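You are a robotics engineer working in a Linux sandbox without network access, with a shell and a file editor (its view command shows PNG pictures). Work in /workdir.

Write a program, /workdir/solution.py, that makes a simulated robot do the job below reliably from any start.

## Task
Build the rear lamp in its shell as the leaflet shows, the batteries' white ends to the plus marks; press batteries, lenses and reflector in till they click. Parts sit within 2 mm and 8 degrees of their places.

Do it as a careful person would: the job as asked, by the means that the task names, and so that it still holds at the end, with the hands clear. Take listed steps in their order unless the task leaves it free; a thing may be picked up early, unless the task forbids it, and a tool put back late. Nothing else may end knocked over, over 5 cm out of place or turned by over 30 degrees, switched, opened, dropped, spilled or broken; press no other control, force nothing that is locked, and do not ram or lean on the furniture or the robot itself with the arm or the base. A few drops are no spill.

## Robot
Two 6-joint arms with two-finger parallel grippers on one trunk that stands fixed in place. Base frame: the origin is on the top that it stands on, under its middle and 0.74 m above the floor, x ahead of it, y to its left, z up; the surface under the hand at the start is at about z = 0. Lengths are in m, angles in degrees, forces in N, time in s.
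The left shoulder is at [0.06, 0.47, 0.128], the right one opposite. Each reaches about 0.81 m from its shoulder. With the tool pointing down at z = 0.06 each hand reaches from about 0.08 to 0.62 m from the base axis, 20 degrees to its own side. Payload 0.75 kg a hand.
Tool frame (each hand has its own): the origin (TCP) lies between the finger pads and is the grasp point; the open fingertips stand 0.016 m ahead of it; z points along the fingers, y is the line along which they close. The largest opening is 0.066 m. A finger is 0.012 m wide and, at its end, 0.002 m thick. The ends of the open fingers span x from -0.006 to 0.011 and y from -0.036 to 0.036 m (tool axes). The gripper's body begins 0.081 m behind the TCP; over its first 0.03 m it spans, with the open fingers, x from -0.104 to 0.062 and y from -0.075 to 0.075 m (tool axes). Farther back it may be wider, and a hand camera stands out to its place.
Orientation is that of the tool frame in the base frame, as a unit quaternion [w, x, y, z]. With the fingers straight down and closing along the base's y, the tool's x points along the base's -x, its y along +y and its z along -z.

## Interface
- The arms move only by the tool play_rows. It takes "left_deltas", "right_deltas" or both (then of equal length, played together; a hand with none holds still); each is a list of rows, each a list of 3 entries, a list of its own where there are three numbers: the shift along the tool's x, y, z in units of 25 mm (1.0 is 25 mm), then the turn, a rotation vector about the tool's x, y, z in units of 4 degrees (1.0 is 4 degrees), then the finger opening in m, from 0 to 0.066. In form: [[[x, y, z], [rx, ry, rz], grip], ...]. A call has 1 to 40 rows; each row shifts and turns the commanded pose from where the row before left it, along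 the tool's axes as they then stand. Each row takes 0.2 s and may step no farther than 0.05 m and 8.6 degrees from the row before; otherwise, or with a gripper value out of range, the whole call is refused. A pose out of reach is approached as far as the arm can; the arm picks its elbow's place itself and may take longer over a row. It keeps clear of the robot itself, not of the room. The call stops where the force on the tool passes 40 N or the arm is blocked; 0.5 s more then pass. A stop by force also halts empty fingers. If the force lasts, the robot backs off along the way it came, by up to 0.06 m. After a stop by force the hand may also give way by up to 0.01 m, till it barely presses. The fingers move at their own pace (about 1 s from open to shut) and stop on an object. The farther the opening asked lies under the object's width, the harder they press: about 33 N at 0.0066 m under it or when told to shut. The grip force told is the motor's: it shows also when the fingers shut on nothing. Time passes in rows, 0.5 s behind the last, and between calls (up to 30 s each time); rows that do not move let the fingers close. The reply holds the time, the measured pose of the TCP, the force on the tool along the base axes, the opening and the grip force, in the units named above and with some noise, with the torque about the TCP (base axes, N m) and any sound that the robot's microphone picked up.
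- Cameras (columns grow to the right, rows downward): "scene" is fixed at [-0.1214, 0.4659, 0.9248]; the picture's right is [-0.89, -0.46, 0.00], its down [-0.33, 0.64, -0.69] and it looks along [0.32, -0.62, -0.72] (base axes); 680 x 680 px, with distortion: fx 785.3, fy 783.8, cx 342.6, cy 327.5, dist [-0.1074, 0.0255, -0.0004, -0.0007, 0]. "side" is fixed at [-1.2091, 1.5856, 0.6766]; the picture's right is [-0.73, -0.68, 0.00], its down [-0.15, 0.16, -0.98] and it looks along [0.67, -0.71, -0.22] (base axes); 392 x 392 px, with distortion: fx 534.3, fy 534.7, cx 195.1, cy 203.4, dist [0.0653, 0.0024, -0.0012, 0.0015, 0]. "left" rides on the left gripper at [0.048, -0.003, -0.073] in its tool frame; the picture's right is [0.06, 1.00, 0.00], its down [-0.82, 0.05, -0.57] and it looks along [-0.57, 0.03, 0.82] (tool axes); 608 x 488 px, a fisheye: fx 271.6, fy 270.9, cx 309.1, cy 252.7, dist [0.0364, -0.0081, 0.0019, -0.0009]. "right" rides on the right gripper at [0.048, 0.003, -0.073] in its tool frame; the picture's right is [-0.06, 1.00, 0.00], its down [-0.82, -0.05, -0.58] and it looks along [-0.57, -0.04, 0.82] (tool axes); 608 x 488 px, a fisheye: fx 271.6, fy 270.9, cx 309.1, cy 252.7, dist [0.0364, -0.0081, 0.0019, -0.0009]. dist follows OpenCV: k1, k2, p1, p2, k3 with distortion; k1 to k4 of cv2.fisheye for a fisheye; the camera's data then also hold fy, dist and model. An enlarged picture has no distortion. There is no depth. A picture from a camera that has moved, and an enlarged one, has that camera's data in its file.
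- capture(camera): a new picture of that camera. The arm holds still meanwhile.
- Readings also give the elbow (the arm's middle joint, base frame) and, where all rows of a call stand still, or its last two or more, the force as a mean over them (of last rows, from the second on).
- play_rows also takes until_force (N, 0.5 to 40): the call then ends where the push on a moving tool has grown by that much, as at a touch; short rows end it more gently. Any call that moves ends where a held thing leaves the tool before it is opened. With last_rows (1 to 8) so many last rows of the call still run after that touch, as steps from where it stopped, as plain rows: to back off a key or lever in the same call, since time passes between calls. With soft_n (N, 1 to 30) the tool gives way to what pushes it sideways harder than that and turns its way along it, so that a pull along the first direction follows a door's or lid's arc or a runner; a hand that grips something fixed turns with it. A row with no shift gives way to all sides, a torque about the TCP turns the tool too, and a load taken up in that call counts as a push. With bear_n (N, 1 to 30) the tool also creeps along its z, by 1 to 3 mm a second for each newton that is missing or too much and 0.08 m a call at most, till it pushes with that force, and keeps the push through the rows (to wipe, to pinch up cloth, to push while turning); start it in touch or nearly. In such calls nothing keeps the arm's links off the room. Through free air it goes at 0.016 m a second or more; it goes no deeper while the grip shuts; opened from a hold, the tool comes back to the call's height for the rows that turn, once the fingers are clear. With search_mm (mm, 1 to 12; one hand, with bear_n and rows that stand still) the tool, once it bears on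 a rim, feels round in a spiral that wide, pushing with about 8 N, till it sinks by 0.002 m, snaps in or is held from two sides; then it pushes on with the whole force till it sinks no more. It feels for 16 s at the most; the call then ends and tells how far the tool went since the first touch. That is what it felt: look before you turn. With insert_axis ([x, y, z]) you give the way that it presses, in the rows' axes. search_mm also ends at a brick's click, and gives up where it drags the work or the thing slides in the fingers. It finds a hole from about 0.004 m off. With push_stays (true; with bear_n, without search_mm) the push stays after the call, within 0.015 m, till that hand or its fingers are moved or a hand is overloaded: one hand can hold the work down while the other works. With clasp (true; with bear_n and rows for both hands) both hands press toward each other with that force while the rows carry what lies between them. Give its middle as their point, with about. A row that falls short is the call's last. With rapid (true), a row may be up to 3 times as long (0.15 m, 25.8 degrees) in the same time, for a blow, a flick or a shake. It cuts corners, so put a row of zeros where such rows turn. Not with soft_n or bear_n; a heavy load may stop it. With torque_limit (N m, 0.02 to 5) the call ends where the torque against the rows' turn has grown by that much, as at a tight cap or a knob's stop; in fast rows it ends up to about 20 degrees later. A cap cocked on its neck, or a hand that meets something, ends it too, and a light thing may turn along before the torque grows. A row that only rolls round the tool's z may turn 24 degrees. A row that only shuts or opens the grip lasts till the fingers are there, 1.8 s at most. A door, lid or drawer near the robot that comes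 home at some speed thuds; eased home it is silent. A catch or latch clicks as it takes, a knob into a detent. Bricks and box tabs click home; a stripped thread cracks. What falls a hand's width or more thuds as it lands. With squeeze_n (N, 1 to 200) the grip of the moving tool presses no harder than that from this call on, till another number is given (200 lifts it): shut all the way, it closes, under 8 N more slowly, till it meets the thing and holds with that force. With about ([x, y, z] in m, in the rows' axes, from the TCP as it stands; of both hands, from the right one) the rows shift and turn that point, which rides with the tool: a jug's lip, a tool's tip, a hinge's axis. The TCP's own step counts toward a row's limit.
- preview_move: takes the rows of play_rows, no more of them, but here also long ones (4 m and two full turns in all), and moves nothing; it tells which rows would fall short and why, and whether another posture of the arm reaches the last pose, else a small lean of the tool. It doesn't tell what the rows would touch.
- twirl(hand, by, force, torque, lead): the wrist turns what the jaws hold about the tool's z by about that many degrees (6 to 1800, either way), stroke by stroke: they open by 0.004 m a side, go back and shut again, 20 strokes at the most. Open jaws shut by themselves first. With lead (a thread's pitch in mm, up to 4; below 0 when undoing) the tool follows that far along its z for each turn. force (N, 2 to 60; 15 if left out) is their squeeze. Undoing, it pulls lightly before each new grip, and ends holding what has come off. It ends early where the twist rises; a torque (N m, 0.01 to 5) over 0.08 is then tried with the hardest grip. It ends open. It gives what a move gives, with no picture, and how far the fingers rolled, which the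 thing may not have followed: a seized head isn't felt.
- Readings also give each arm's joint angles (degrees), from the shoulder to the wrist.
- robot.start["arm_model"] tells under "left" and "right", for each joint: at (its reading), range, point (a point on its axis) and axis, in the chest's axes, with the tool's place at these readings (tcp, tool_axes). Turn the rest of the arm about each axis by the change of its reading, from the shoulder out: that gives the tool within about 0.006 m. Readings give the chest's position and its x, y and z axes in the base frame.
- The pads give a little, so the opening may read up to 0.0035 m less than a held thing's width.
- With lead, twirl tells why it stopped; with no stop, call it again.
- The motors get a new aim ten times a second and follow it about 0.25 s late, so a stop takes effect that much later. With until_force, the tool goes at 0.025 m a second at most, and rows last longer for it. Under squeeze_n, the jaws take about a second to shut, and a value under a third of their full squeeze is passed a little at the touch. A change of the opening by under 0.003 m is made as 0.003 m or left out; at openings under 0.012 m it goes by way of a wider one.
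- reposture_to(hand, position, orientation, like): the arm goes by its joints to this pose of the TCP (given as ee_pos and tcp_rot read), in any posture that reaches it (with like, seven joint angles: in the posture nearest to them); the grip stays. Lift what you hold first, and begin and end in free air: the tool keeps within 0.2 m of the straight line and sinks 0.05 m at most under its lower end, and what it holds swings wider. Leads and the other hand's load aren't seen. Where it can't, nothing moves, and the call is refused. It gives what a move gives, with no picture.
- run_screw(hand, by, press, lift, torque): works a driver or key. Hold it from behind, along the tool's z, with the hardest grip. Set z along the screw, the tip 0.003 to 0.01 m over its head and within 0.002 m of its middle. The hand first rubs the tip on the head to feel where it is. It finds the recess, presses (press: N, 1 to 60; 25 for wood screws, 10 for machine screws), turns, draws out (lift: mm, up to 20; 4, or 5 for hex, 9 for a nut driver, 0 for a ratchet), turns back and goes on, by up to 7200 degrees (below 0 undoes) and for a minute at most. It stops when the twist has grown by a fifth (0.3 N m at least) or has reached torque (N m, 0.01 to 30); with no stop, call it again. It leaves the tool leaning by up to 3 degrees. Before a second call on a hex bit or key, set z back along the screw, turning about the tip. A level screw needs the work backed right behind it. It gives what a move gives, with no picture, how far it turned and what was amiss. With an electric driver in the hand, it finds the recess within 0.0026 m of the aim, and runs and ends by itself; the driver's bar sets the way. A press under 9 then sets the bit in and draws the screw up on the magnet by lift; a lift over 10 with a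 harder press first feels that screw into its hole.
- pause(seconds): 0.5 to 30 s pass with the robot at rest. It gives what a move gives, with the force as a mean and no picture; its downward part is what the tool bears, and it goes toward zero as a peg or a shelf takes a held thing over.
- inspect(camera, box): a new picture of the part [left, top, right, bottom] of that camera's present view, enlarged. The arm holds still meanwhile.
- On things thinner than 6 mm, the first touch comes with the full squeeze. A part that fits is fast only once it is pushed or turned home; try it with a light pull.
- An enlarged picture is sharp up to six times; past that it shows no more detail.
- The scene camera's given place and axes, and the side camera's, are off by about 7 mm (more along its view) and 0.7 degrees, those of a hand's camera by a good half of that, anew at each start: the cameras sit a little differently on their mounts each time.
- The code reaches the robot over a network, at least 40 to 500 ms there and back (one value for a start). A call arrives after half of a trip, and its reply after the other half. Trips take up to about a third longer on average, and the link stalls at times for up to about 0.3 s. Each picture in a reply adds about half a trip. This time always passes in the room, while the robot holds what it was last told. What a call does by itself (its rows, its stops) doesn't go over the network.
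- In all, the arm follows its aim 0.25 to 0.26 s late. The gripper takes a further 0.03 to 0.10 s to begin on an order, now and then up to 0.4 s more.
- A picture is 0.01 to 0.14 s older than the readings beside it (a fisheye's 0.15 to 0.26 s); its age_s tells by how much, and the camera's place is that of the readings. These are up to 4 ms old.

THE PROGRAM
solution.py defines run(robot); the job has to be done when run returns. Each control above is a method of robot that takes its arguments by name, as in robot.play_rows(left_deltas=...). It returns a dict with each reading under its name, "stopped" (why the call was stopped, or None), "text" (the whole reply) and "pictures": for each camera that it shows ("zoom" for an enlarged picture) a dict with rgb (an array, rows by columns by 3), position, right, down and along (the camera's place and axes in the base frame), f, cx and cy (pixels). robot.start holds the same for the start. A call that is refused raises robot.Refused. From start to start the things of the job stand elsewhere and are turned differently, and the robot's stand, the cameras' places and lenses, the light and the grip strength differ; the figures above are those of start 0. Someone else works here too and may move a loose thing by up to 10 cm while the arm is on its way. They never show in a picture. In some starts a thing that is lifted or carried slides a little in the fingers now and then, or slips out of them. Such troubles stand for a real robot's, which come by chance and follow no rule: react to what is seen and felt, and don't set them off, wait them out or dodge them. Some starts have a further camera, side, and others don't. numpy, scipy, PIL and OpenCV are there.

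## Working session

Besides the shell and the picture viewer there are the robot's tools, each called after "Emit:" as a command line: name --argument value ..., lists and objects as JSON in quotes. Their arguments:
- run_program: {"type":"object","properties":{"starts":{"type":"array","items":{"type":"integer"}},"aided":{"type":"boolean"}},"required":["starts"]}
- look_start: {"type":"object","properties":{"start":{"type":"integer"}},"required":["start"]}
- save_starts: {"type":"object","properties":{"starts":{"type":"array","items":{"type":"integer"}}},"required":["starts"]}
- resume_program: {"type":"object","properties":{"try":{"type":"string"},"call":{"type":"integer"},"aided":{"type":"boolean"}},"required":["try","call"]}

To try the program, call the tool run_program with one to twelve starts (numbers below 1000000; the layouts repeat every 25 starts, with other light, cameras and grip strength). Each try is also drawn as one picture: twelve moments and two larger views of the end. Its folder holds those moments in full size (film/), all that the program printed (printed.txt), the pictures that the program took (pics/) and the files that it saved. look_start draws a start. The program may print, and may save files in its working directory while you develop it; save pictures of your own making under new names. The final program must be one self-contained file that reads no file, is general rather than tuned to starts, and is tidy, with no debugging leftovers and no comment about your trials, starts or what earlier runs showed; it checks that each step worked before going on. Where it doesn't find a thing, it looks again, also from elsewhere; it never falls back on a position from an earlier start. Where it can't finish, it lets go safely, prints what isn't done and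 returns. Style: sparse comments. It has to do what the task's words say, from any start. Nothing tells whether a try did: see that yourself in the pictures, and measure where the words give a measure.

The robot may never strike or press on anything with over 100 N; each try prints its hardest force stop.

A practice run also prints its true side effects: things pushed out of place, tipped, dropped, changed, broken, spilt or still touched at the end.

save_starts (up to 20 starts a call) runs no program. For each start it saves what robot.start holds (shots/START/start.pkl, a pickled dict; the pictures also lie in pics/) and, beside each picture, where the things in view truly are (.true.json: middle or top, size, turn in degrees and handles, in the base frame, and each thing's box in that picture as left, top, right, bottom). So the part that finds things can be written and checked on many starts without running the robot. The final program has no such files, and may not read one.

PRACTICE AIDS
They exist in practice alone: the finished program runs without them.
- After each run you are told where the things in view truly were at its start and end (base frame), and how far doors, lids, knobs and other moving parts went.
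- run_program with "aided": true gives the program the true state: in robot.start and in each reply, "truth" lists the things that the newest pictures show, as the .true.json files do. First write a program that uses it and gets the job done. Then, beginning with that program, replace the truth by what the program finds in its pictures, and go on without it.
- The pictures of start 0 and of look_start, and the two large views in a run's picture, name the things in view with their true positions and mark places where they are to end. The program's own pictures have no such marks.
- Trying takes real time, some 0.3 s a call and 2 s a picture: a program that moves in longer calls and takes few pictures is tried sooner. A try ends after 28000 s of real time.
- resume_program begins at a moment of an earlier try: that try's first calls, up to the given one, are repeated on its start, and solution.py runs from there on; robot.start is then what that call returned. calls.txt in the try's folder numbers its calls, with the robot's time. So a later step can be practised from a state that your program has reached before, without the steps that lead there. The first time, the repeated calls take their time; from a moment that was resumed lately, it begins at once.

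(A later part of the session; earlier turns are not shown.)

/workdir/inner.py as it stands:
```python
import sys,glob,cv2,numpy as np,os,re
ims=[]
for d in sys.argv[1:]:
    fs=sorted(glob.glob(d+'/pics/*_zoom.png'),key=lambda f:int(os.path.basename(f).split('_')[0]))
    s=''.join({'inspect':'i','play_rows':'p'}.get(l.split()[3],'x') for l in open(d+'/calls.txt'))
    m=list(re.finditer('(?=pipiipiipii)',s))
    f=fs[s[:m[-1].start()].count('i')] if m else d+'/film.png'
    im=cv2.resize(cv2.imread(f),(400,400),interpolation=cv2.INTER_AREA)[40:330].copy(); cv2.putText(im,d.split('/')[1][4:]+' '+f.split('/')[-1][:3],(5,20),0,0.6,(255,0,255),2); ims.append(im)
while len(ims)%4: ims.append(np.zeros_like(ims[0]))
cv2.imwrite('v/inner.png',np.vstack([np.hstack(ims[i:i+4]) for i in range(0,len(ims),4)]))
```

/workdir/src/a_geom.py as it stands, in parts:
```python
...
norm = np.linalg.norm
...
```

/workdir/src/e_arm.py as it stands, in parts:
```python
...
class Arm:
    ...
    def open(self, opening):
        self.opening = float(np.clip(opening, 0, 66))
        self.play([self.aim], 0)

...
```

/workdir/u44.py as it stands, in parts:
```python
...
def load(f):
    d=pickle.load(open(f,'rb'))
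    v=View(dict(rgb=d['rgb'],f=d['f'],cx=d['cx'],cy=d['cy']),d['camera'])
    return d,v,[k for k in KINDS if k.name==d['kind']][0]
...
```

Emit:
run_program --starts '[149,150,151,152,153,154,155,156,157,158,159,160]'

```text
start 149: the program ran to its end; ended at 1163 s after 572 calls; force stops 0; side effects: none; picture: runs/060_start149/film.png
truly, at the start (base frame, m): circuit board middle [0.207, -0.04, 0.016], turned -79.0 degrees; mirror cup middle [0.316, -0.423, 0.005], turned -172.0 degrees; mirror cup middle [0.407, -0.322, 0.009], turned 80.0 degrees; lamp button middle [0.274, -0.171, 0.01], turned -75.0 degrees; battery middle [0.341, -0.349, 0.009], turned -117.0 degrees; side lens middle [0.143, -0.106, 0.003], turned 126.0 degrees; battery middle [0.292, -0.362, 0.009], turned -98.0 degrees; side lens middle [0.125, -0.217, 0.003], turned -126.0 degrees; lamp lens middle [0.233, -0.271, 0.015], turned 146.0 degrees; reflector middle [0.424, -0.219, 0.015], turned 127.0 degrees; new jockey wheel middle [0.238, 0.355, 0.015], turned -90.0 degrees; lamp shell middle [0.33, -0.21, 0.012], turned -90.0 degrees; cage plate middle [0.44, 0.222, 0.014], turned -90.0 degrees; new jockey wheel middle [0.238, 0.27, 0.015], turned -90.0 degrees; leaflet middle [0.629, 0.25, 0.133], turned -90.0 degrees; leaflet middle [0.61, -0.288, 0.133], turned -85.0 degrees
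truly, at the end (base frame, m): circuit board middle [0.344, -0.21, 0.018], turned -90.0 degrees; mirror cup middle [0.345, -0.232, 0.019], turned 109.0 degrees; mirror cup middle [0.344, -0.188, 0.019], turned -144.0 degrees; lamp button middle [0.344, -0.21, 0.027], turned 75.0 degrees; battery middle [0.317, -0.234, 0.016], turned -90.0 degrees; side lens middle [0.33, -0.271, 0.018], turned -90.0 degrees; battery middle [0.317, -0.185, 0.016], turned -90.0 degrees; side lens middle [0.331, -0.148, 0.018], turned 90.0 degrees; lamp lens middle [0.344, -0.21, 0.018], turned -90.0 degrees; reflector middle [0.317, -0.209, 0.018], turned 90.0 degrees; lamp shell middle [0.33, -0.209, 0.012], turned -90.0 degrees; leaflet middle [0.61, -0.288, 0.133], turned -85.0 degrees; scrap tray middle [0.295, 0.082, 0.011], turned -90.0 degrees; worn jockey wheel middle [0.47, 0.053, 0.003], turned -90.0 degrees; new jockey wheel middle [0.238, 0.355, 0.015], turned -90.0 degrees; cage plate middle [0.44, 0.222, 0.014], turned -90.0 degrees
The rear lamp is built.

start 150: the program ran to its end; ended at 1001 s after 592 calls; force stops 0; side effects: none; picture: runs/060_start150/film.png
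truly, at the start (base frame, m): circuit board middle [0.253, -0.012, 0.013], turned -26.0 degrees; mirror cup middle [0.438, -0.322, 0.009], turned 26.0 degrees; mirror cup middle [0.179, -0.326, 0.005], turned 88.0 degrees; lamp button middle [0.076, -0.182, 0.006], turned -29.0 degrees; battery middle [0.219, -0.313, 0.009], turned -84.0 degrees; side lens middle [0.474, -0.04, 0.006], turned 0.0 degrees; battery middle [0.353, -0.329, 0.009], turned -89.0 degrees; side lens middle [0.297, -0.357, 0.007], turned -84.0 degrees; lamp lens middle [0.385, -0.08, 0.015], turned -17.0 degrees; reflector middle [0.146, -0.24, 0.011], turned -67.0 degrees; new jockey wheel middle [0.238, 0.355, 0.015], turned -90.0 degrees; cage plate middle [0.44, 0.222, 0.014], turned -90.0 degrees; new jockey wheel middle [0.238, 0.27, 0.015], turned -90.0 degrees; leaflet middle [0.629, 0.25, 0.133], turned -90.0 degrees; lamp shell middle [0.33, -0.21, 0.012], turned -90.0 degrees; thumb nut middle [0.277, 0.188, 0.013], turned -90.0 degrees
truly, at the end (base frame, m): circuit board middle [0.344, -0.209, 0.018], turned -90.0 degrees; mirror cup middle [0.345, -0.187, 0.019], turned -130.0 degrees; mirror cup middle [0.345, -0.231, 0.019], turned -61.0 degrees; lamp button middle [0.344, -0.209, 0.027], turned -164.0 degrees; battery middle [0.317, -0.234, 0.016], turned -90.0 degrees; side lens middle [0.33, -0.271, 0.018], turned -90.0 degrees; battery middle [0.317, -0.185, 0.016], turned -90.0 degrees; side lens middle [0.33, -0.148, 0.018], turned 90.0 degrees; lamp lens middle [0.344, -0.21, 0.018], turned 90.0 degrees; reflector middle [0.317, -0.21, 0.018], turned 90.0 degrees; lamp shell middle [0.33, -0.21, 0.012], turned -90.0 degrees; new jockey wheel middle [0.238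, 0.355, 0.015], turned -90.0 degrees; leaflet middle [0.619, -0.235, 0.133], turned -94.0 degrees; cage plate middle [0.44, 0.222, 0.014], turned -90.0 degrees; new jockey wheel middle [0.238, 0.27, 0.015], turned -90.0 degrees; scrap tray middle [0.295, 0.082, 0.011], turned -90.0 degrees
Trying again: the battery has gone.
The rear lamp is built.

start 151: the program ran to its end; ended at 1086 s after 521 calls; force stops 0; side effects: none; picture: runs/060_start151/film.png
truly, at the start (base frame, m): circuit board middle [0.19, -0.066, 0.01], turned -119.0 degrees; mirror cup middle [0.458, -0.4, 0.009], turned 3.0 degrees; mirror cup middle [0.389, -0.328, 0.009], turned 46.0 degrees; lamp button middle [0.367, -0.384, 0.01], turned 140.0 degrees; battery middle [0.334, -0.344, 0.009], turned -82.0 degrees; side lens middle [0.36, 0.001, 0.006], turned 90.0 degrees; battery middle [0.249, -0.269, 0.009], turned -81.0 degrees; side lens middle [0.264, -0.064, 0.007], turned 0.0 degrees; lamp lens middle [0.19, -0.161, 0.015], turned -168.0 degrees; reflector middle [0.301, -0.459, 0.013], turned 100.0 degrees; new jockey wheel middle [0.238, 0.355, 0.015], turned -90.0 degrees; cage plate middle [0.44, 0.222, 0.014], turned -90.0 degrees; new jockey wheel middle [0.238, 0.27, 0.015], turned -90.0 degrees; leaflet middle [0.629, 0.25, 0.133], turned -90.0 degrees; lamp shell middle [0.33, -0.21, 0.012], turned -90.0 degrees; thumb nut middle [0.277, 0.188, 0.013], turned -90.0 degrees
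truly, at the end (base frame, m): circuit board middle [0.344, -0.209, 0.018], turned -90.0 degrees; mirror cup middle [0.344, -0.231, 0.019], turned 138.0 degrees; mirror cup middle [0.344, -0.187, 0.019], turned 0.0 degrees; lamp button middle [0.344, -0.209, 0.027], turned -101.0 degrees; battery middle [0.317, -0.185, 0.016], turned -89.0 degrees; side lens middle [0.331, -0.148, 0.018], turned 90.0 degrees; battery middle [0.317, -0.234, 0.016], turned -90.0 degrees; side lens middle [0.331, -0.271, 0.018], turned -90.0 degrees; lamp lens middle [0.344, -0.209, 0.018], turned -90.0 degrees; reflector middle [0.317, -0.209, 0.018], turned -90.0 degrees; lamp shell middle [0.331, -0.209, 0.012], turned -90.0 degrees; new jockey wheel middle [0.238, 0.355, 0.015], turned -90.0 degrees; leaflet middle [0.614, -0.245, 0.133], turned -95.0 degrees; cage plate middle [0.44, 0.222, 0.014], turned -90.0 degrees; new jockey wheel middle [0.238, 0.27, 0.015], turned -90.0 degrees; scrap tray middle [0.295, 0.082, 0.011], turned -90.0 degrees
The rear lamp is built.

start 152: the program ran to its end; ended at 979 s after 580 calls; force stops 0; side effects: none; picture: runs/060_start152/film.png
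truly, at the start (base frame, m): circuit board middle [0.082, -0.211, 0.006], turned 137.0 degrees; mirror cup middle [0.443, -0.344, 0.009], turned -110.0 degrees; mirror cup middle [0.283, -0.39, 0.009], turned 85.0 degrees; lamp button middle [0.26, -0.136, 0.01], turned -77.0 degrees; battery middle [0.218, -0.355, 0.014], turned -90.0 degrees; side lens middle [0.254, -0.024, 0.007], turned -104.0 degrees; battery middle [0.373, -0.366, 0.009], turned -92.0 degrees; side lens middle [0.418, -0.226, 0.007], turned 38.0 degrees; lamp lens middle [0.128, -0.045, 0.011], turned 144.0 degrees; reflector middle [0.413, -0.091, 0.015], turned 117.0 degrees; scrap tray middle [0.295, 0.082, 0.011], turned -90.0 degrees; thumb nut middle [0.277, 0.188, 0.013], turned -90.0 degrees; worn jockey wheel middle [0.47, 0.053, 0.003], turned -90.0 degrees; thumb nut middle [0.222, 0.188, 0.013], turned -90.0 degrees; lamp shell middle [0.33, -0.21, 0.012], turned -90.0 degrees; worn jockey wheel middle [0.47, 0.115, 0.003], turned -90.0 degrees
truly, at the end (base frame, m): circuit board middle [0.344, -0.209, 0.018], turned -90.0 degrees; mirror cup middle [0.345, -0.231, 0.019], turned 39.0 degrees; mirror cup middle [0.345, -0.187, 0.019], turned 80.0 degrees; lamp button middle [0.344, -0.209, 0.027], turned -77.0 degrees; battery middle [0.317, -0.185, 0.016], turned -90.0 degrees; side lens middle [0.331, -0.148, 0.018], turned 90.0 degrees; battery middle [0.317, -0.234, 0.016], turned -89.0 degrees; side lens middle [0.331, -0.271, 0.018], turned -90.0 degrees; lamp lens middle [0.344, -0.21, 0.018], turned -90.0 degrees; reflector middle [0.317, -0.21, 0.018], turned 90.0 degrees; lamp shell middle [0.331, -0.21, 0.012], turned -90.0 degrees; new jockey wheel middle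 [0.238, 0.355, 0.015], turned -90.0 degrees; new jockey wheel middle [0.238, 0.27, 0.015], turned -90.0 degrees; leaflet middle [0.603, -0.259, 0.133], turned -97.0 degrees; scrap tray middle [0.295, 0.082, 0.011], turned -90.0 degrees; thumb nut middle [0.277, 0.188, 0.013], turned -90.0 degrees
Trying again: the mirror cup has gone.
The rear lamp is built.

start 153: the program ran to its end; ended at 1149 s after 583 calls; force stops 0; side effects: none; picture: runs/060_start153/film.png
truly, at the start (base frame, m): circuit board middle [0.217, -0.177, 0.01], turned 11.0 degrees; mirror cup middle [0.272, -0.503, 0.005], turned -94.0 degrees; mirror cup middle [0.14, -0.242, 0.005], turned 170.0 degrees; lamp button middle [0.176, -0.027, 0.006], turned 91.0 degrees; battery middle [0.218, -0.355, 0.014], turned -90.0 degrees; side lens middle [0.096, -0.131, 0.003], turned -174.0 degrees; battery middle [0.257, -0.247, 0.009], turned -119.0 degrees; side lens middle [0.245, -0.119, 0.007], turned -3.0 degrees; lamp lens middle [0.431, 0.021, 0.016], turned -139.0 degrees; reflector middle [0.38, -0.41, 0.015], turned -63.0 degrees; new jockey wheel middle [0.238, 0.355, 0.015], turned -90.0 degrees; cage plate middle [0.44, 0.222, 0.014], turned -90.0 degrees; new jockey wheel middle [0.238, 0.27, 0.015], turned -90.0 degrees; lamp shell middle [0.33, -0.21, 0.012], turned -90.0 degrees; leaflet middle [0.629, 0.25, 0.133], turned -90.0 degrees; folded orange t-shirt middle [0.122, -0.713, 0.052], turned -180.0 degrees
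truly, at the end (base frame, m): circuit board middle [0.344, -0.209, 0.018], turned -90.0 degrees; lamp button middle [0.344, -0.209, 0.027], turned -84.0 degrees; side lens middle [0.33, -0.148, 0.018], turned 90.0 degrees; battery middle [0.317, -0.185, 0.016], turned -89.0 degrees; side lens middle [0.33, -0.271, 0.018], turned -90.0 degrees; lamp lens middle [0.344, -0.21, 0.018], turned 90.0 degrees; reflector middle [0.317, -0.21, 0.018], turned 90.0 degrees; lamp shell middle [0.33, -0.21, 0.012], turned -90.0 degrees; leaflet middle [0.605, -0.225, 0.133], turned -87.0 degrees; new jockey wheel middle [0.238, 0.355, 0.015], turned -90.0 degrees; scrap tray middle [0.295, 0.082, 0.011], turned -90.0 degrees; worn jockey wheel middle [0.47, 0.053, 0.003], turned -90.0 degrees; cage plate middle [0.44, 0.222, 0.014], turned -90.0 degrees; new jockey wheel middle [0.238, 0.27, 0.015], turned -90.0 degrees; leaflet middle [0.629, 0.25, 0.133], turned -90.0 degrees; thumb nut middle [0.277, 0.188, 0.013], turned -90.0 degrees
Trying again: the button has gone.
The rear lamp is built.

start 154: the program ran to its end; ended at 877 s after 511 calls; force stops 0; side effects: none; picture: runs/060_start154/film.png
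truly, at the start (base frame, m): circuit board middle [0.232, -0.092, 0.018], turned 78.0 degrees; mirror cup middle [0.128, -0.049, 0.005], turned -144.0 degrees; mirror cup middle [0.136, -0.097, 0.005], turned 41.0 degrees; lamp button middle [0.413, -0.373, 0.01], turned -170.0 degrees; battery middle [0.22, -0.287, 0.009], turned -99.0 degrees; side lens middle [0.428, -0.178, 0.007], turned -60.0 degrees; battery middle [0.262, -0.355, 0.014], turned -90.0 degrees; side lens middle [0.419, -0.319, 0.007], turned 28.0 degrees; lamp lens middle [0.393, -0.033, 0.015], turned 40.0 degrees; reflector middle [0.345, -0.376, 0.015], turned 58.0 degrees; scrap tray middle [0.295, 0.082, 0.011], turned -90.0 degrees; thumb nut middle [0.277, 0.188, 0.013], turned -90.0 degrees; worn jockey wheel middle [0.47, 0.053, 0.003], turned -90.0 degrees; lamp shell middle [0.33, -0.21, 0.012], turned -90.0 degrees; thumb nut middle [0.222, 0.188, 0.013], turned -90.0 degrees; worn jockey wheel middle [0.47, 0.115, 0.003], turned -90.0 degrees
truly, at the end (base frame, m): circuit board middle [0.344, -0.209, 0.018], turned -90.0 degrees; mirror cup middle [0.344, -0.231, 0.019], turned 80.0 degrees; mirror cup middle [0.345, -0.187, 0.019], turned -93.0 degrees; lamp button middle [0.345, -0.209, 0.027], turned 25.0 degrees; battery middle [0.317, -0.234, 0.016], turned -90.0 degrees; side lens middle [0.33, -0.148, 0.018], turned 90.0 degrees; battery middle [0.317, -0.185, 0.016], turned -89.0 degrees; side lens middle [0.33, -0.271, 0.018], turned -90.0 degrees; lamp lens middle [0.344, -0.21, 0.018], turned 90.0 degrees; reflector middle [0.317, -0.21, 0.018], turned 90.0 degrees; lamp shell middle [0.33, -0.21, 0.012], turned -90.0 degrees; new jockey wheel middle [0.238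, 0.355, 0.015], turned -90.0 degrees; new jockey wheel middle [0.238, 0.27, 0.015], turned -90.0 degrees; leaflet middle [0.607, -0.235, 0.133], turned -86.0 degrees; thumb nut middle [0.277, 0.188, 0.013], turned -90.0 degrees; scrap tray middle [0.295, 0.082, 0.011], turned -90.0 degrees
The rear lamp is built.

start 155: the program ran to its end; ended at 982 s after 655 calls; force stops 0; side effects: none; picture: runs/060_start155/film.png
truly, at the start (base frame, m): circuit board middle [0.229, -0.167, 0.01], turned -24.0 degrees; mirror cup middle [0.135, -0.376, 0.005], turned 42.0 degrees; mirror cup middle [0.355, -0.359, 0.009], turned 85.0 degrees; lamp button middle [0.425, -0.157, 0.01], turned 107.0 degrees; battery middle [0.239, -0.281, 0.009], turned -68.0 degrees; side lens middle [0.094, -0.117, 0.003], turned 32.0 degrees; battery middle [0.279, -0.346, 0.009], turned -88.0 degrees; side lens middle [0.4, -0.33, 0.007], turned 157.0 degrees; lamp lens middle [0.373, -0.044, 0.015], turned -53.0 degrees; reflector middle [0.394, -0.442, 0.014], turned 56.0 degrees; lamp shell middle [0.33, -0.21, 0.012], turned -90.0 degrees; new jockey wheel middle [0.238, 0.355, 0.015], turned -90.0 degrees; cage plate middle [0.44, 0.222, 0.014], turned -90.0 degrees; new jockey wheel middle [0.238, 0.27, 0.015], turned -90.0 degrees; leaflet middle [0.629, 0.25, 0.133], turned -90.0 degrees; leaflet middle [0.61, -0.261, 0.133], turned -91.0 degrees
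truly, at the end (base frame, m): circuit board middle [0.344, -0.209, 0.018], turned -90.0 degrees; lamp button middle [0.345, -0.209, 0.027], turned -105.0 degrees; battery middle [0.317, -0.185, 0.017], turned -90.0 degrees; side lens middle [0.33, -0.148, 0.018], turned 90.0 degrees; battery middle [0.317, -0.234, 0.016], turned -90.0 degrees; side lens middle [0.331, -0.271, 0.018], turned -90.0 degrees; lamp lens middle [0.344, -0.21, 0.018], turned -90.0 degrees; reflector middle [0.317, -0.21, 0.018], turned 90.0 degrees; lamp shell middle [0.33, -0.21, 0.012], turned -90.0 degrees; leaflet middle [0.61, -0.261, 0.133], turned -91.0 degrees; new jockey wheel middle [0.238, 0.355, 0.015], turned -90.0 degrees; scrap tray middle [0.295, 0.082, 0.011], turned -90.0 degrees; worn jockey wheel middle [0.47, 0.053, 0.003], turned -90.0 degrees; cage plate middle [0.44, 0.222, 0.014], turned -90.0 degrees; new jockey wheel middle [0.238, 0.27, 0.015], turned -90.0 degrees; leaflet middle [0.629, 0.25, 0.133], turned -90.0 degrees
The rear lamp is built.

start 156: the program ran to its end; ended at 1141 s after 577 calls; force stops 0; side effects: none; picture: runs/060_start156/film.png
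truly, at the start (base frame, m): circuit board middle [0.205, -0.034, 0.01], turned 38.0 degrees; mirror cup middle [0.391, -0.229, 0.009], turned -144.0 degrees; mirror cup middle [0.122, -0.089, 0.005], turned 42.0 degrees; lamp button middle [0.245, -0.325, 0.01], turned -89.0 degrees; battery middle [0.219, -0.364, 0.014], turned -90.0 degrees; side lens middle [0.259, -0.256, 0.007], turned 61.0 degrees; battery middle [0.315, -0.363, 0.009], turned -113.0 degrees; side lens middle [0.261, -0.187, 0.007], turned 42.0 degrees; lamp lens middle [0.419, -0.131, 0.015], turned -95.0 degrees; reflector middle [0.051, -0.275, 0.011], turned 97.0 degrees; new jockey wheel middle [0.238, 0.355, 0.015], turned -90.0 degrees; lamp shell middle [0.33, -0.21, 0.012], turned -90.0 degrees; cage plate middle [0.44, 0.222, 0.014], turned -90.0 degrees; new jockey wheel middle [0.238, 0.27, 0.015], turned -90.0 degrees; leaflet middle [0.629, 0.25, 0.133], turned -90.0 degrees; leaflet middle [0.586, -0.268, 0.133], turned -89.0 degrees
truly, at the end (base frame, m): circuit board middle [0.345, -0.21, 0.018], turned -90.0 degrees; mirror cup middle [0.345, -0.232, 0.019], turned -47.0 degrees; lamp button middle [0.345, -0.209, 0.027], turned -179.0 degrees; battery middle [0.317, -0.234, 0.017], turned -90.0 degrees; side lens middle [0.331, -0.148, 0.018], turned 90.0 degrees; battery middle [0.317, -0.185, 0.017], turned -90.0 degrees; side lens middle [0.331, -0.271, 0.018], turned -90.0 degrees; lamp lens middle [0.344, -0.209, 0.018], turned -90.0 degrees; reflector middle [0.317, -0.209, 0.018], turned -90.0 degrees; lamp shell middle [0.331, -0.209, 0.012], turned -90.0 degrees; leaflet middle [0.586, -0.268, 0.133], turned -89.0 degrees; scrap tray middle [0.295,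 0.082, 0.011], turned -90.0 degrees; new jockey wheel middle [0.238, 0.355, 0.015], turned -90.0 degrees; worn jockey wheel middle [0.47, 0.053, 0.003], turned -90.0 degrees; cage plate middle [0.44, 0.222, 0.014], turned -90.0 degrees; new jockey wheel middle [0.238, 0.27, 0.015], turned -90.0 degrees
The rear lamp is built.

start 157: the program ran to its end; ended at 887 s after 489 calls; force stops 0; side effects: none; picture: runs/060_start157/film.png
truly, at the start (base frame, m): circuit board middle [0.387, -0.064, 0.01], turned -7.0 degrees; mirror cup middle [0.38, -0.106, 0.009], turned 36.0 degrees; mirror cup middle [0.348, -0.389, 0.009], turned 172.0 degrees; lamp button middle [0.399, -0.14, 0.01], turned 58.0 degrees; battery middle [0.218, -0.355, 0.014], turned -90.0 degrees; side lens middle [0.369, -0.332, 0.007], turned 118.0 degrees; battery middle [0.25, -0.243, 0.009], turned -55.0 degrees; side lens middle [0.202, -0.157, 0.007], turned -151.0 degrees; lamp lens middle [0.078, -0.189, 0.011], turned 107.0 degrees; reflector middle [0.44, -0.24, 0.015], turned 52.0 degrees; new jockey wheel middle [0.238, 0.355, 0.015], turned -90.0 degrees; cage plate middle [0.44, 0.222, 0.014], turned -90.0 degrees; new jockey wheel middle [0.238, 0.27, 0.015], turned -90.0 degrees; leaflet middle [0.629, 0.25, 0.133], turned -90.0 degrees; thumb nut middle [0.277, 0.188, 0.013], turned -90.0 degrees; lamp shell middle [0.33, -0.21, 0.012], turned -90.0 degrees
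truly, at the end (base frame, m): circuit board middle [0.344, -0.209, 0.018], turned -90.0 degrees; mirror cup middle [0.345, -0.231, 0.019], turned -174.0 degrees; mirror cup middle [0.344, -0.188, 0.019], turned 159.0 degrees; lamp button middle [0.344, -0.209, 0.027], turned 163.0 degrees; battery middle [0.317, -0.185, 0.017], turned -90.0 degrees; side lens middle [0.331, -0.271, 0.018], turned -90.0 degrees; battery middle [0.317, -0.234, 0.016], turned -89.0 degrees; side lens middle [0.331, -0.148, 0.018], turned 90.0 degrees; lamp lens middle [0.344, -0.209, 0.018], turned 90.0 degrees; reflector middle [0.317, -0.209, 0.018], turned 90.0 degrees; lamp shell middle [0.331, -0.209, 0.012], turned -90.0 degrees; new jockey wheel middle [0.238, 0.355, 0.015], turned -90.0 degrees; leaflet middle [0.633, -0.221, 0.133], turned -89.0 degrees; cage plate middle [0.44, 0.222, 0.014], turned -90.0 degrees; new jockey wheel middle [0.238, 0.27, 0.015], turned -90.0 degrees; scrap tray middle [0.295, 0.082, 0.011], turned -90.0 degrees
The rear lamp is built.

start 158: the program ran to its end; ended at 1149 s after 664 calls; force stops 0; side effects: none; picture: runs/060_start158/film.png
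truly, at the start (base frame, m): circuit board middle [0.106, -0.172, 0.006], turned 168.0 degrees; mirror cup middle [0.229, -0.358, 0.009], turned 55.0 degrees; mirror cup middle [0.396, 0.071, 0.005], turned -45.0 degrees; lamp button middle [0.255, -0.097, 0.01], turned 28.0 degrees; battery middle [0.237, -0.292, 0.009], turned -89.0 degrees; side lens middle [0.251, -0.216, 0.007], turned 19.0 degrees; battery middle [0.278, -0.367, 0.009], turned -90.0 degrees; side lens middle [0.131, -0.05, 0.003], turned -120.0 degrees; lamp lens middle [0.425, -0.38, 0.015], turned 81.0 degrees; reflector middle [0.108, -0.312, 0.011], turned 114.0 degrees; new jockey wheel middle [0.238, 0.355, 0.015], turned -90.0 degrees; cage plate middle [0.44, 0.222, 0.014], turned -90.0 degrees; new jockey wheel middle [0.238, 0.27, 0.015], turned -90.0 degrees; leaflet middle [0.629, 0.25, 0.133], turned -90.0 degrees; thumb nut middle [0.277, 0.188, 0.013], turned -90.0 degrees; sixteen-tooth cog middle [0.168, 0.71, 0.021], turned -90.0 degrees
truly, at the end (base frame, m): circuit board middle [0.344, -0.209, 0.018], turned -90.0 degrees; mirror cup middle [0.344, -0.187, 0.019], turned -79.0 degrees; mirror cup middle [0.344, -0.231, 0.019], turned -15.0 degrees; lamp button middle [0.344, -0.209, 0.027], turned -16.0 degrees; battery middle [0.317, -0.234, 0.016], turned -90.0 degrees; side lens middle [0.331, -0.271, 0.018], turned -90.0 degrees; battery middle [0.317, -0.185, 0.016], turned -90.0 degrees; side lens middle [0.331, -0.148, 0.018], turned 90.0 degrees; lamp lens middle [0.344, -0.209, 0.018], turned 90.0 degrees; reflector middle [0.317, -0.209, 0.018], turned -90.0 degrees; lamp shell middle [0.331, -0.209, 0.012], turned -90.0 degrees; new jockey wheel middle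 [0.238, 0.355, 0.015], turned -90.0 degrees; leaflet middle [0.613, -0.219, 0.133], turned -87.0 degrees; cage plate middle [0.44, 0.222, 0.014], turned -90.0 degrees; new jockey wheel middle [0.238, 0.27, 0.015], turned -90.0 degrees; scrap tray middle [0.295, 0.082, 0.011], turned -90.0 degrees
The rear lamp is built.

start 159: the program ran to its end; ended at 1154 s after 635 calls; force stops 0; side effects: none; picture: runs/060_start159/film.png
truly, at the start (base frame, m): circuit board middle [0.328, -0.042, 0.016], turned 18.0 degrees; mirror cup middle [0.232, -0.223, 0.009], turned 35.0 degrees; mirror cup middle [0.139, -0.028, 0.005], turned 45.0 degrees; lamp button middle [0.158, -0.191, 0.006], turned 143.0 degrees; battery middle [0.238, -0.288, 0.009], turned -71.0 degrees; side lens middle [0.403, -0.125, 0.007], turned -151.0 degrees; battery middle [0.277, -0.369, 0.009], turned -82.0 degrees; side lens middle [0.123, -0.112, 0.003], turned -107.0 degrees; lamp lens middle [0.086, -0.235, 0.011], turned 81.0 degrees; reflector middle [0.41, -0.462, 0.013], turned 85.0 degrees; new jockey wheel middle [0.238, 0.355, 0.015], turned -90.0 degrees; lamp shell middle [0.33, -0.21, 0.012], turned -90.0 degrees; cage plate middle [0.44, 0.222, 0.014], turned -90.0 degrees; new jockey wheel middle [0.238, 0.27, 0.015], turned -90.0 degrees; leaflet middle [0.629, 0.25, 0.133], turned -90.0 degrees; thumb nut middle [0.277, 0.188, 0.013], turned -90.0 degrees
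truly, at the end (base frame, m): circuit board middle [0.344, -0.209, 0.018], turned -90.0 degrees; mirror cup middle [0.345, -0.231, 0.019], turned 45.0 degrees; lamp button middle [0.344, -0.209, 0.027], turned -98.0 degrees; side lens middle [0.331, -0.271, 0.018], turned -90.0 degrees; side lens middle [0.331, -0.148, 0.018], turned 90.0 degrees; lamp lens middle [0.344, -0.209, 0.018], turned 90.0 degrees; reflector middle [0.317, -0.209, 0.018], turned -90.0 degrees; lamp shell middle [0.331, -0.209, 0.012], turned -90.0 degrees; leaflet middle [0.616, -0.218, 0.133], turned -92.0 degrees; scrap tray middle [0.295, 0.082, 0.011], turned -90.0 degrees; worn jockey wheel middle [0.47, 0.053, 0.003], turned -90.0 degrees; new jockey wheel middle [0.238, 0.355, 0.015], turned -90.0 degrees; cage plate middle [0.44, 0.222, 0.014], turned -90.0 degrees; new jockey wheel middle [0.238, 0.27, 0.015], turned -90.0 degrees; leaflet middle [0.629, 0.25, 0.133], turned -90.0 degrees; worn jockey wheel middle [0.47, 0.115, 0.003], turned -90.0 degrees
The rear lamp is built.

start 160: the program ran to its end; ended at 1205 s after 670 calls; force stops 0; side effects: none; picture: runs/060_start160/film.png
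truly, at the start (base frame, m): circuit board middle [0.12, -0.191, 0.006], turned 111.0 degrees; mirror cup middle [0.271, -0.291, 0.009], turned 74.0 degrees; mirror cup middle [0.395, 0.027, 0.005], turned -150.0 degrees; lamp button middle [0.083, -0.117, 0.006], turned -107.0 degrees; battery middle [0.235, -0.329, 0.009], turned -92.0 degrees; side lens middle [0.431, -0.218, 0.007], turned 21.0 degrees; battery middle [0.262, -0.355, 0.014], turned -90.0 degrees; side lens middle [0.429, -0.069, 0.007], turned -76.0 degrees; lamp lens middle [0.26, -0.209, 0.015], turned -77.0 degrees; reflector middle [0.371, -0.384, 0.015], turned -51.0 degrees; new jockey wheel middle [0.238, 0.355, 0.015], turned -90.0 degrees; cage plate middle [0.44, 0.222, 0.014], turned -90.0 degrees; new jockey wheel middle [0.238, 0.27, 0.015], turned -90.0 degrees; leaflet middle [0.629, 0.25, 0.133], turned -90.0 degrees; lamp shell middle [0.33, -0.21, 0.012], turned -90.0 degrees; thumb nut middle [0.277, 0.188, 0.013], turned -90.0 degrees
truly, at the end (base frame, m): circuit board middle [0.344, -0.209, 0.018], turned -90.0 degrees; mirror cup middle [0.344, -0.187, 0.019], turned -15.0 degrees; mirror cup middle [0.345, -0.231, 0.019], turned -134.0 degrees; lamp button middle [0.344, -0.209, 0.027], turned 13.0 degrees; battery middle [0.317, -0.185, 0.016], turned -90.0 degrees; side lens middle [0.33, -0.271, 0.018], turned -90.0 degrees; battery middle [0.317, -0.234, 0.016], turned -89.0 degrees; side lens middle [0.33, -0.148, 0.018], turned 90.0 degrees; lamp lens middle [0.344, -0.21, 0.018], turned -90.0 degrees; reflector middle [0.317, -0.21, 0.018], turned 90.0 degrees; lamp shell middle [0.33, -0.21, 0.012], turned -90.0 degrees; new jockey wheel middle [0.238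, 0.355, 0.015], turned -90.0 degrees; leaflet middle [0.598, -0.297, 0.133], turned -93.0 degrees; cage plate middle [0.44, 0.222, 0.014], turned -90.0 degrees; new jockey wheel middle [0.238, 0.27, 0.015], turned -90.0 degrees; scrap tray middle [0.295, 0.082, 0.011], turned -90.0 degrees
The rear lamp is built.
```

```bash
cd /workdir; python3 inner.py runs/060_start*; grep -H "TROUBLE" runs/060_start*/log.txt | cut -c10-130; for d in runs/060_start*; do echo -n "${d:14} $(grep -c 'heard: snap' $d/log.txt)/$(grep -c "pop" $d/log.txt) "; done; echo; grep -h "REPLY\|HEARD" runs/060_start*/log.txt | grep -v "heard: snap'\]" | cut -c1-200 | head
```

```text
start150/log.txt: 64 TROUBLE the battery has gone
start152/log.txt: 29 TROUBLE the mirror cup has gone
start153/log.txt: 51 TROUBLE the button has gone
start160/log.txt: 78 TROUBLE battery did not seat
149 6/0 150 6/0 151 6/0 152 6/0 153 6/0 154 6/0 155 6/0 156 6/0 157 6/0 158 6/0 159 6/0 160 5/0 
```

View /workdir/v/inner.png

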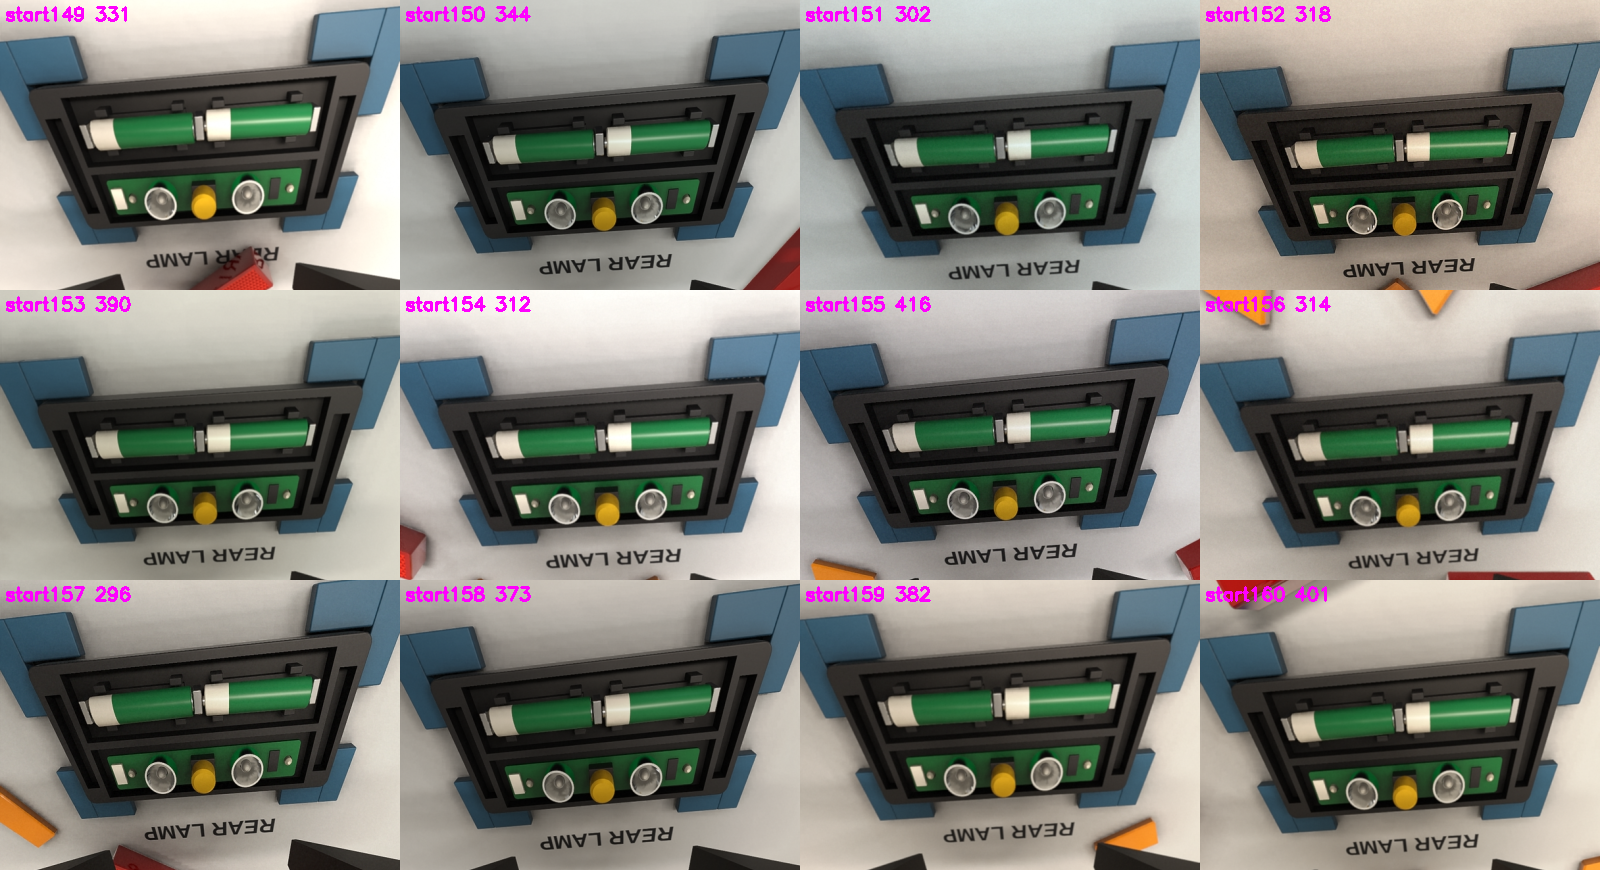

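```bash
cd /workdir; awk '$1>=66 && $1<=90' runs/060_start160/log.txt | grep -v "saw\|SLID\|preview" | cut -c1-120 | awk '!/ low / || $3<4' | uniq -w 28; grep -n "REPLY\|HEARD" runs/060_start160/log.txt
```

```text
 66   over 0.64 [-0.22  0.04  0.52  0.4  -0.01 -0.39]
 66   at [-1.52  0.34 -0.87 -0.04 -0.05  0.03] [0.4 0.5 2.8]
 66   at [-0.25  0.39  0.32 -0.02 -0.01  0.07] [2.1 0.6 3.6]
 66   width 9.20 33.20 [-0.05  0.48  0.53  0.02 -0.07  0.08]
 67   held 0.61 [ 0.24 -0.02  0.06 -0.02 -0.25  0.21]
 68   shell 0.76 [-0.4  -0.27  0.17  0.13 -0.02 -0.02]
 69   held 0.63 [ 0.13 -0.06 -0.22 -0.03  0.21  0.17]
 70   shell 0.75 [-0.19 -0.38  0.25  0.1  -0.04 -0.01]
 71   held 0.62 [ 0.01  0.02 -0.04  0.01  0.   -0.06]
 71   held 0.63 [ 0.01  0.02 -0.04  0.01  0.   -0.06]
 71     low 3.93 [ 0.11 -0.4  -0.01 -0.07  0.35] [-1.3 -1.3  3.9]
 71     low 2.35 [-0.24 -0.42 -0.14  0.01 -0.06] [-1.7 -1.4  7.4]
 71     low 2.25 [-0.24 -0.33 -0.13  0.01 -0.06] [-1.7 -1.9  7.4]
 71     low 2.30 [ 0.56  0.28  0.18 -0.09 -0.3 ] [0.8 0.3 7.1]
 71     low 2.30 [ 0.67  0.16  0.14 -0.12 -0.27] [-2.3 -3.8  1.4]
 71     low 0.65 [ 0.47  0.22  0.04 -0.   -0.  ] [1.1 0.8 7.8]
 72   held 0.63 [-0.01  0.02  0.01  0.02 -0.06 -0.12]
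 72   held 0.52 [ 0.84  0.14 -1.26  0.05  0.87 -0.14]
 72   engaged [0.09 0.04 0.08] [0.45 0.23 0.63]
 72     low 0.65 [0. 0. 0. 0. 0.] [1.1 0.8 7.8]
 72     low -0.07 [ 0.32  0.11  0.05 -0.08  0.07] [ 0.4  0.  10.3]
 72     bear 12 [ 0.14 -0.03 -1.16 -0.06 -0.01  0.21] [ 1.1  1.9 17.4]
 72     bear 16 [ 0.04 -0.24 -1.65 -0.1   0.    0.22] [ 1.   0.2 22.9]
 72     bear 20 [-0.13 -0.3  -1.87 -0.23 -0.09  0.23] [ 2.2  1.9 28.5]
 72     bear 24 [-0.24 -0.4  -2.05 -0.25 -0.08  0.14] [ 2.5  2.  34.7]
 73   shell 0.84 [ 0.23  0.09  0.06 -0.04  0.1   0.15]
 74   fitted 0.71 [ 0.02 -0.13 -0.34 -1.87  0.   -0.15] battery
 74     low 2.02 [ 0.65  0.34  0.03 -0.06  0.12] [1.  1.5 3.2]
 74     low 0.44 [-0.16 -0.3  -0.02 -0.05  0.19] [1.2 0.5 3.7]
 74     low -0.71 [ 0.28  0.03  0.09 -0.14  0.18] [ 0.4  1.2 10.4]
 74     bear 12 [ 0.19  0.04 -1.01  0.14 -0.17  0.17] [ 0.5  0.9 17.7]
 74     bear 16 [ 0.07  0.05 -1.22  0.21 -0.16  0.19] [ 3.2  2.9 23.7]
 74     bear 20 [-0.03  0.05 -1.31  0.2  -0.15  0.19] [ 2.1  2.1 28.2]
 74     bear 24 [-0.11 -0.03 -1.52  0.21 -0.15  0.19] [ 2.3  2.4 35.2]
 75   shell 0.84 [ 0.35 -0.08  0.01  0.    0.1  -0.  ]
 76   fitted 0.71 [-0.02 -0.13 -0.33 -1.86 -0.   -0.08] battery
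 76   fitted 0.72 [ 0.02 -0.16 -0.42 -2.11  0.01 -0.19] battery
 76     low 3.02 [ 0.24  0.06  0.02  0.   -0.07] [-0.3  0.6  2.9]
 76     low 1.10 [ 0.49  0.28  0.06 -0.04 -0.07] [1.1 0.5 3.8]
 76     low -0.59 [ 0.3   0.16  0.1  -0.06 -0.01] [1.8 1.9 6.3]
 76     low -0.81 [ 0.73  0.46  0.24 -0.16 -0.05] [ 0.3  0.6 13.6]
 76     bear 12 [ 0.62  0.56 -1.12  0.26 -0.2  -0.02] [-0.4 -0.1 17.4]
 76     bear 16 [ 0.33  0.28 -1.51  0.23 -0.18 -0.02] [ 2.7  3.3 24.6]
 76     bear 20 [ 0.25  0.27 -1.72  0.26 -0.24 -0.06] [ 3.8  3.6 32.1]
 76     bear 24 [ 0.18  0.29 -1.84  0.28 -0.25 -0.06] [ 2.9  3.7 37.7]
 77   shell 0.84 [ 0.39  0.02 -0.26 -0.03  0.11 -0.03]
 78   fitted 0.74 [-0.   -0.13 -0.31 -1.97  0.   -0.07] battery
 78   fitted 0.74 [ 0.03 -0.16 -0.4  -2.22  0.01 -0.17] battery
 78 TROUBLE battery did not seat
 78 battery [ 311.1  -233.8    15.66] cost 0.00 tilt 2.06
 78   restage 0.00 0.00
 79   shell 0.80 [ 0.64  0.13  0.29  0.02  0.03 -0.07]
 80   over 0.75 [ 0.66 -0.11  0.41 -0.01  0.02  0.66]
 80   at [-0.   -0.26 -1.6   0.17 -0.19 -0.23] [-0.5  0.9  3.9]
 80   at [-0.33 -0.03 -0.7   0.19 -0.    0.25] [1.2 0.9 3.8]
 80   width 9.20 33.20 [-0.03 -0.19  0.02 -0.01 -0.02  0.21]
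 81   tight 0.73 [-0.56 -0.28  3.76  0.09  2.37  0.01]
 82   ways [(0.04, [-0.0, -1.0, 0.0]), (-0.11, [0.0, 1.0, -0.1])]
 83   ways [(0.29, [-0.0, -1.0, 0.0])]
 83 battery [ 229.71 -328.86    8.74] cost 0.66 tilt 12.33
 84   over 0.54 [ 0.06  0.07 -0.12  0.64 -0.06 -1.53]
 84   at [-0.71  0.13 -1.44 -0.13  0.11  0.13] [0.5 0.8 2.9]
 84   at [-0.29  0.38 -0.1   0.04 -0.06  0.11] [0.2 1.5 3.9]
 84   width 9.20 33.30 [-0.17  0.5   0.09  0.03 -0.15 -0.1 ]
 85   held 0.67 [ 0.03 -0.13  0.62  0.01 -0.97 -0.25]
 85   held 0.67 [ 0.03 -0.14  0.63  0.01 -0.99 -0.25]
 86   shell 0.81 [ 0.53  0.24  0.12 -0.    0.04  0.06]
 87   held 0.64 [ 0.56  0.1  -1.15 -0.05  1.21  0.37]
 87   held 0.64 [ 0.57  0.1  -1.17 -0.05  1.24  0.37]
 88   shell 0.76 [0.42 0.04 0.35 0.   0.05 0.06]
 89   held 0.61 [-0.12 -0.04  0.42 -0.04  0.44  0.15]
 89     low 3.27 [-0.11 -0.68 -0.13 -0.2  -0.04] [-3.4 -5.   3.8]
 89     low 2.36 [ 0.16 -0.37 -0.17 -0.02 -0.07] [-6.4 -7.5  6.2]
 89     low 1.34 [ 0.53  0.28  0.07 -0.15  0.08] [-1.4 -1.   7.7]
 90   held 0.68 [ 0.01  0.03 -0.09  0.02 -0.43 -0.09]
 90   engaged [0.16 0.12 0.41] [0.49 0.28 1.43]
 90     low 1.34 [0. 0. 0. 0. 0.] [-1.4 -1.   7.7]
 90    REPLY ['heard: snap'] None
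 90     low -0.25 [-0.1  -0.13 -0.03  0.07 -0.01] [-2.  -2.4 10.1]
384: 90    REPLY ['heard: snap'] None
444:105    REPLY ['heard: snap'] None
498:114    REPLY ['heard: snap'] None
598:131    REPLY ['heard: snap'] None
691:149    REPLY ['heard: snap'] None
```

```bash
cd /workdir; ls runs/*/log.txt | wc -l; grep -H "REPLY\|HEARD" runs/0[2-6]*/log.txt | grep -v "'heard: snap'\] None" | sed 's/runs\///; s/\/log.txt//' | cut -c1-170 | grep -i "thud\|left the\|leaves\|slip\|fell\b" | grep -v "fell short" | head -30; grep -h TROUBLE runs/04[0-9]*/log.txt runs/05[0-9]*/log.txt runs/06*/log.txt | cut -c13-70 | sort | uniq -c | sort -rn | head -30
```

```text
153
026_start2: 79    REPLY ['stopped in row 6 (right hand): the held thing left the tool; the commanded pose is now the measured one'] stopped in row 6 (right hand): the hel
031_start14:189    REPLY ['stopped in row 26 (right hand): the held thing left the tool; the commanded pose is now the measured one'] stopped in row 26 (right hand): the 
     13 the fingers missed the circuit board
      9 the shell is not to be seen
      5 something is in the way of the fingers
      4 the circuit board has gone
      3 the mirror cup has gone
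      3 the button has gone
      2 the arm stopped: stopped in row 6 (right hand): the force 
      2 reflector did not seat
      2 mirror cup did not seat
      2 lamp lens did not seat
      2 button did not seat
      1 the reflector has gone
      1 the fingers missed the reflector
      1 the fingers missed the lamp lens
      1 the battery has gone
      1 the arm stopped: a row fell short
      1 battery did not seat
```

```bash
cd /workdir; cat harness.py | head -50; python3 - <<'E'
import json,glob,numpy as np
P={}
for s in range(25):
    seen=[]
    for f in glob.glob(f'shots/{s}/pics/*.true.json'):
        d=json.load(open(f)); d=d if isinstance(d,list) else d.get('things',d)
        for t in d:
            c=t.get('centre') or t.get('middle')
            if c and not any(n==t['name'] and np.linalg.norm(np.subtract(c,x))<0.004 for n,x in seen): seen.append((t['name'],c))
    sh=[x for n,x in seen if n=='lamp shell'][0]
    P.setdefault('shell',[]).append(sh)
    for n,c in seen: P.setdefault(n,[]).append(c)
for n in 'shell','circuit board','mirror cup','lamp button','battery','lamp lens','reflector','side lens':
    a=np.array(P[n])*1000; print(n,len(a),a.min(0).round(),a.max(0).round())
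print(sorted({tuple(np.round(x[:2],2)) for x in P['shell']}))
E
```

```text
import pickle,numpy as np,solution as S
from solution import *
class Fake:
    def __init__(s,n=0): s.start=pickle.load(open(f'shots/{n}/start.pkl','rb'))
    def preview_move(s,**k): return {'text':'ok'}
S.note=lambda *a:None
def job(n=0,shell=(335,-215)):
    j=Job(Fake(n)); j.body.fixture=pose((*shell,4)); j.plan.fixed=[Box(j.body.fixture,(x-a,y-b,0),(x+a,y+b,top),2) for x,y,a,b,top in BLOCKS]
    return jTraceback (most recent call last):
  File "<stdin>", line 10, in <module>
IndexError: list index out of range
```

```bash
cd /workdir; python3 - <<'E'
import json,glob,numpy as np,pickle
P={};L=[]
for s in range(25):
    seen=[]
    for f in glob.glob(f'shots/{s}/pics/*.true.json'):
        d=json.load(open(f)); d=d if isinstance(d,list) else d.get('things',d)
        for t in d:
            c=t.get('centre') or t.get('middle')
            if c and not any(n==t['name'] and np.linalg.norm(np.subtract(c,x))<0.004 for n,x in seen): seen.append((t['name'],c))
    tray=[x for n,x in seen if n=='scrap tray']
    sh=[x for n,x in seen if n=='lamp shell'] or [np.add(tray[0],(0.035,-0.292,0))]
    P.setdefault('shell',[]).append(sh[0])
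    for n,c in seen: P.setdefault(n,[]).append(np.subtract(c,sh[0]))
for n in 'shell','circuit board','mirror cup','lamp button','battery','lamp lens','reflector','side lens':
    a=np.array(P[n])*1000; print(n,len(a),a.min(0).round(),a.max(0).round())
print(sorted({tuple(np.round(x[:2],2).tolist()) for x in P['shell']}))
E
grep -n "^SURVEY\|^OUTSKIRTS\|^MIDDLE\|^TRAVEL\|^STRETCHED" -A1 src/*.py | cut -c1-200
```

```text
src/a_geom.py:27:STRETCHED, FOLDED = 55.0, 130.0
src/a_geom.py-28-
--
src/a_geom.py:41:TRAVEL = 60.0
src/a_geom.py:42:MIDDLE = np.array([290.0, -210])
src/a_geom.py:43:SURVEY = MIDDLE + [(0, 0), (0, 190), (-150, 150), (-150, -30), (-40, -190), (140, -200), (140, 0), (130, 190)]
src/a_geom.py:44:OUTSKIRTS = MIDDLE + [(40, -320), (-190, 60), (-70, 310), (90, 300)]
src/a_geom.py-45-Traceback (most recent call last):
  File "<stdin>", line 11, in <module>
IndexError: list index out of range
```

```bash
cd /workdir; python3 - <<'E'
import json,glob,numpy as np,pickle
P={};L=[]
for s in range(25):
    seen=[]
    for f in glob.glob(f'shots/{s}/pics/*.true.json'):
        d=json.load(open(f)); d=d if isinstance(d,list) else d.get('things',d)
        for t in d:
            c=t.get('centre') or t.get('middle')
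            if c and not any(n==t['name'] and np.linalg.norm(np.subtract(c,x))<0.004 for n,x in seen): seen.append((t['name'],c))
    sh=[x for n,x in seen if n=='lamp shell']+[np.add(x,(0.035,-0.292,0)) for n,x in seen if n=='scrap tray']+[np.add(x,(-0.11,-0.432,0)) for n,x in seen if n=='cage plate']
    if not sh: print('no shell',s,len(seen)); continue
    P.setdefault('shell',[]).append(sh[0])
    for n,c in seen: P.setdefault(n,[]).append(np.r_[c[:2],np.subtract(c,sh[0])[:2]])
for n in 'circuit board','mirror cup','lamp button','battery','lamp lens','reflector','side lens':
    a=np.array(P[n])*1000; print(n,len(a),a.min(0).round(),a.max(0).round())
print([tuple(np.round(x[:2],2).tolist()) for x in P['shell']])
pickle.dump(P,open('layouts.pkl','wb'))
E
```

```text
circuit board 25 [  69. -308. -261.  -98.] [387. -12.  57. 198.]
mirror cup 50 [  93. -503. -237. -293.] [506.  71. 176. 281.]
lamp button 25 [  76. -449. -254. -239.] [425.  10.  95. 220.]
battery 50 [ 180. -397. -112. -163.] [ 380. -237.   50.  -25.]
lamp lens 25 [  78. -380. -252. -170.] [455.  21. 125. 231.]
reflector 25 [  51. -462. -279. -252.] [458. -54. 128. 206.]
side lens 50 [  82. -405. -248. -195.] [508.   1. 178. 211.]
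[(0.33, -0.21), (0.33, -0.21), (0.33, -0.21), (0.33, -0.21), (0.33, -0.21), (0.33, -0.21), (0.33, -0.21), (0.33, -0.21), (0.33, -0.21), (0.33, -0.21), (0.33, -0.21), (0.33, -0.21), (0.33, -0.26), (0.33, -0.21), (0.33, -0.21), (0.33, -0.21), (0.33, -0.21), (0.33, -0.21), (0.33, -0.21), (0.33, -0.21), (0.33, -0.21), (0.28, -0.26), (0.33, -0.21), (0.33, -0.21), (0.33, -0.21)]
```

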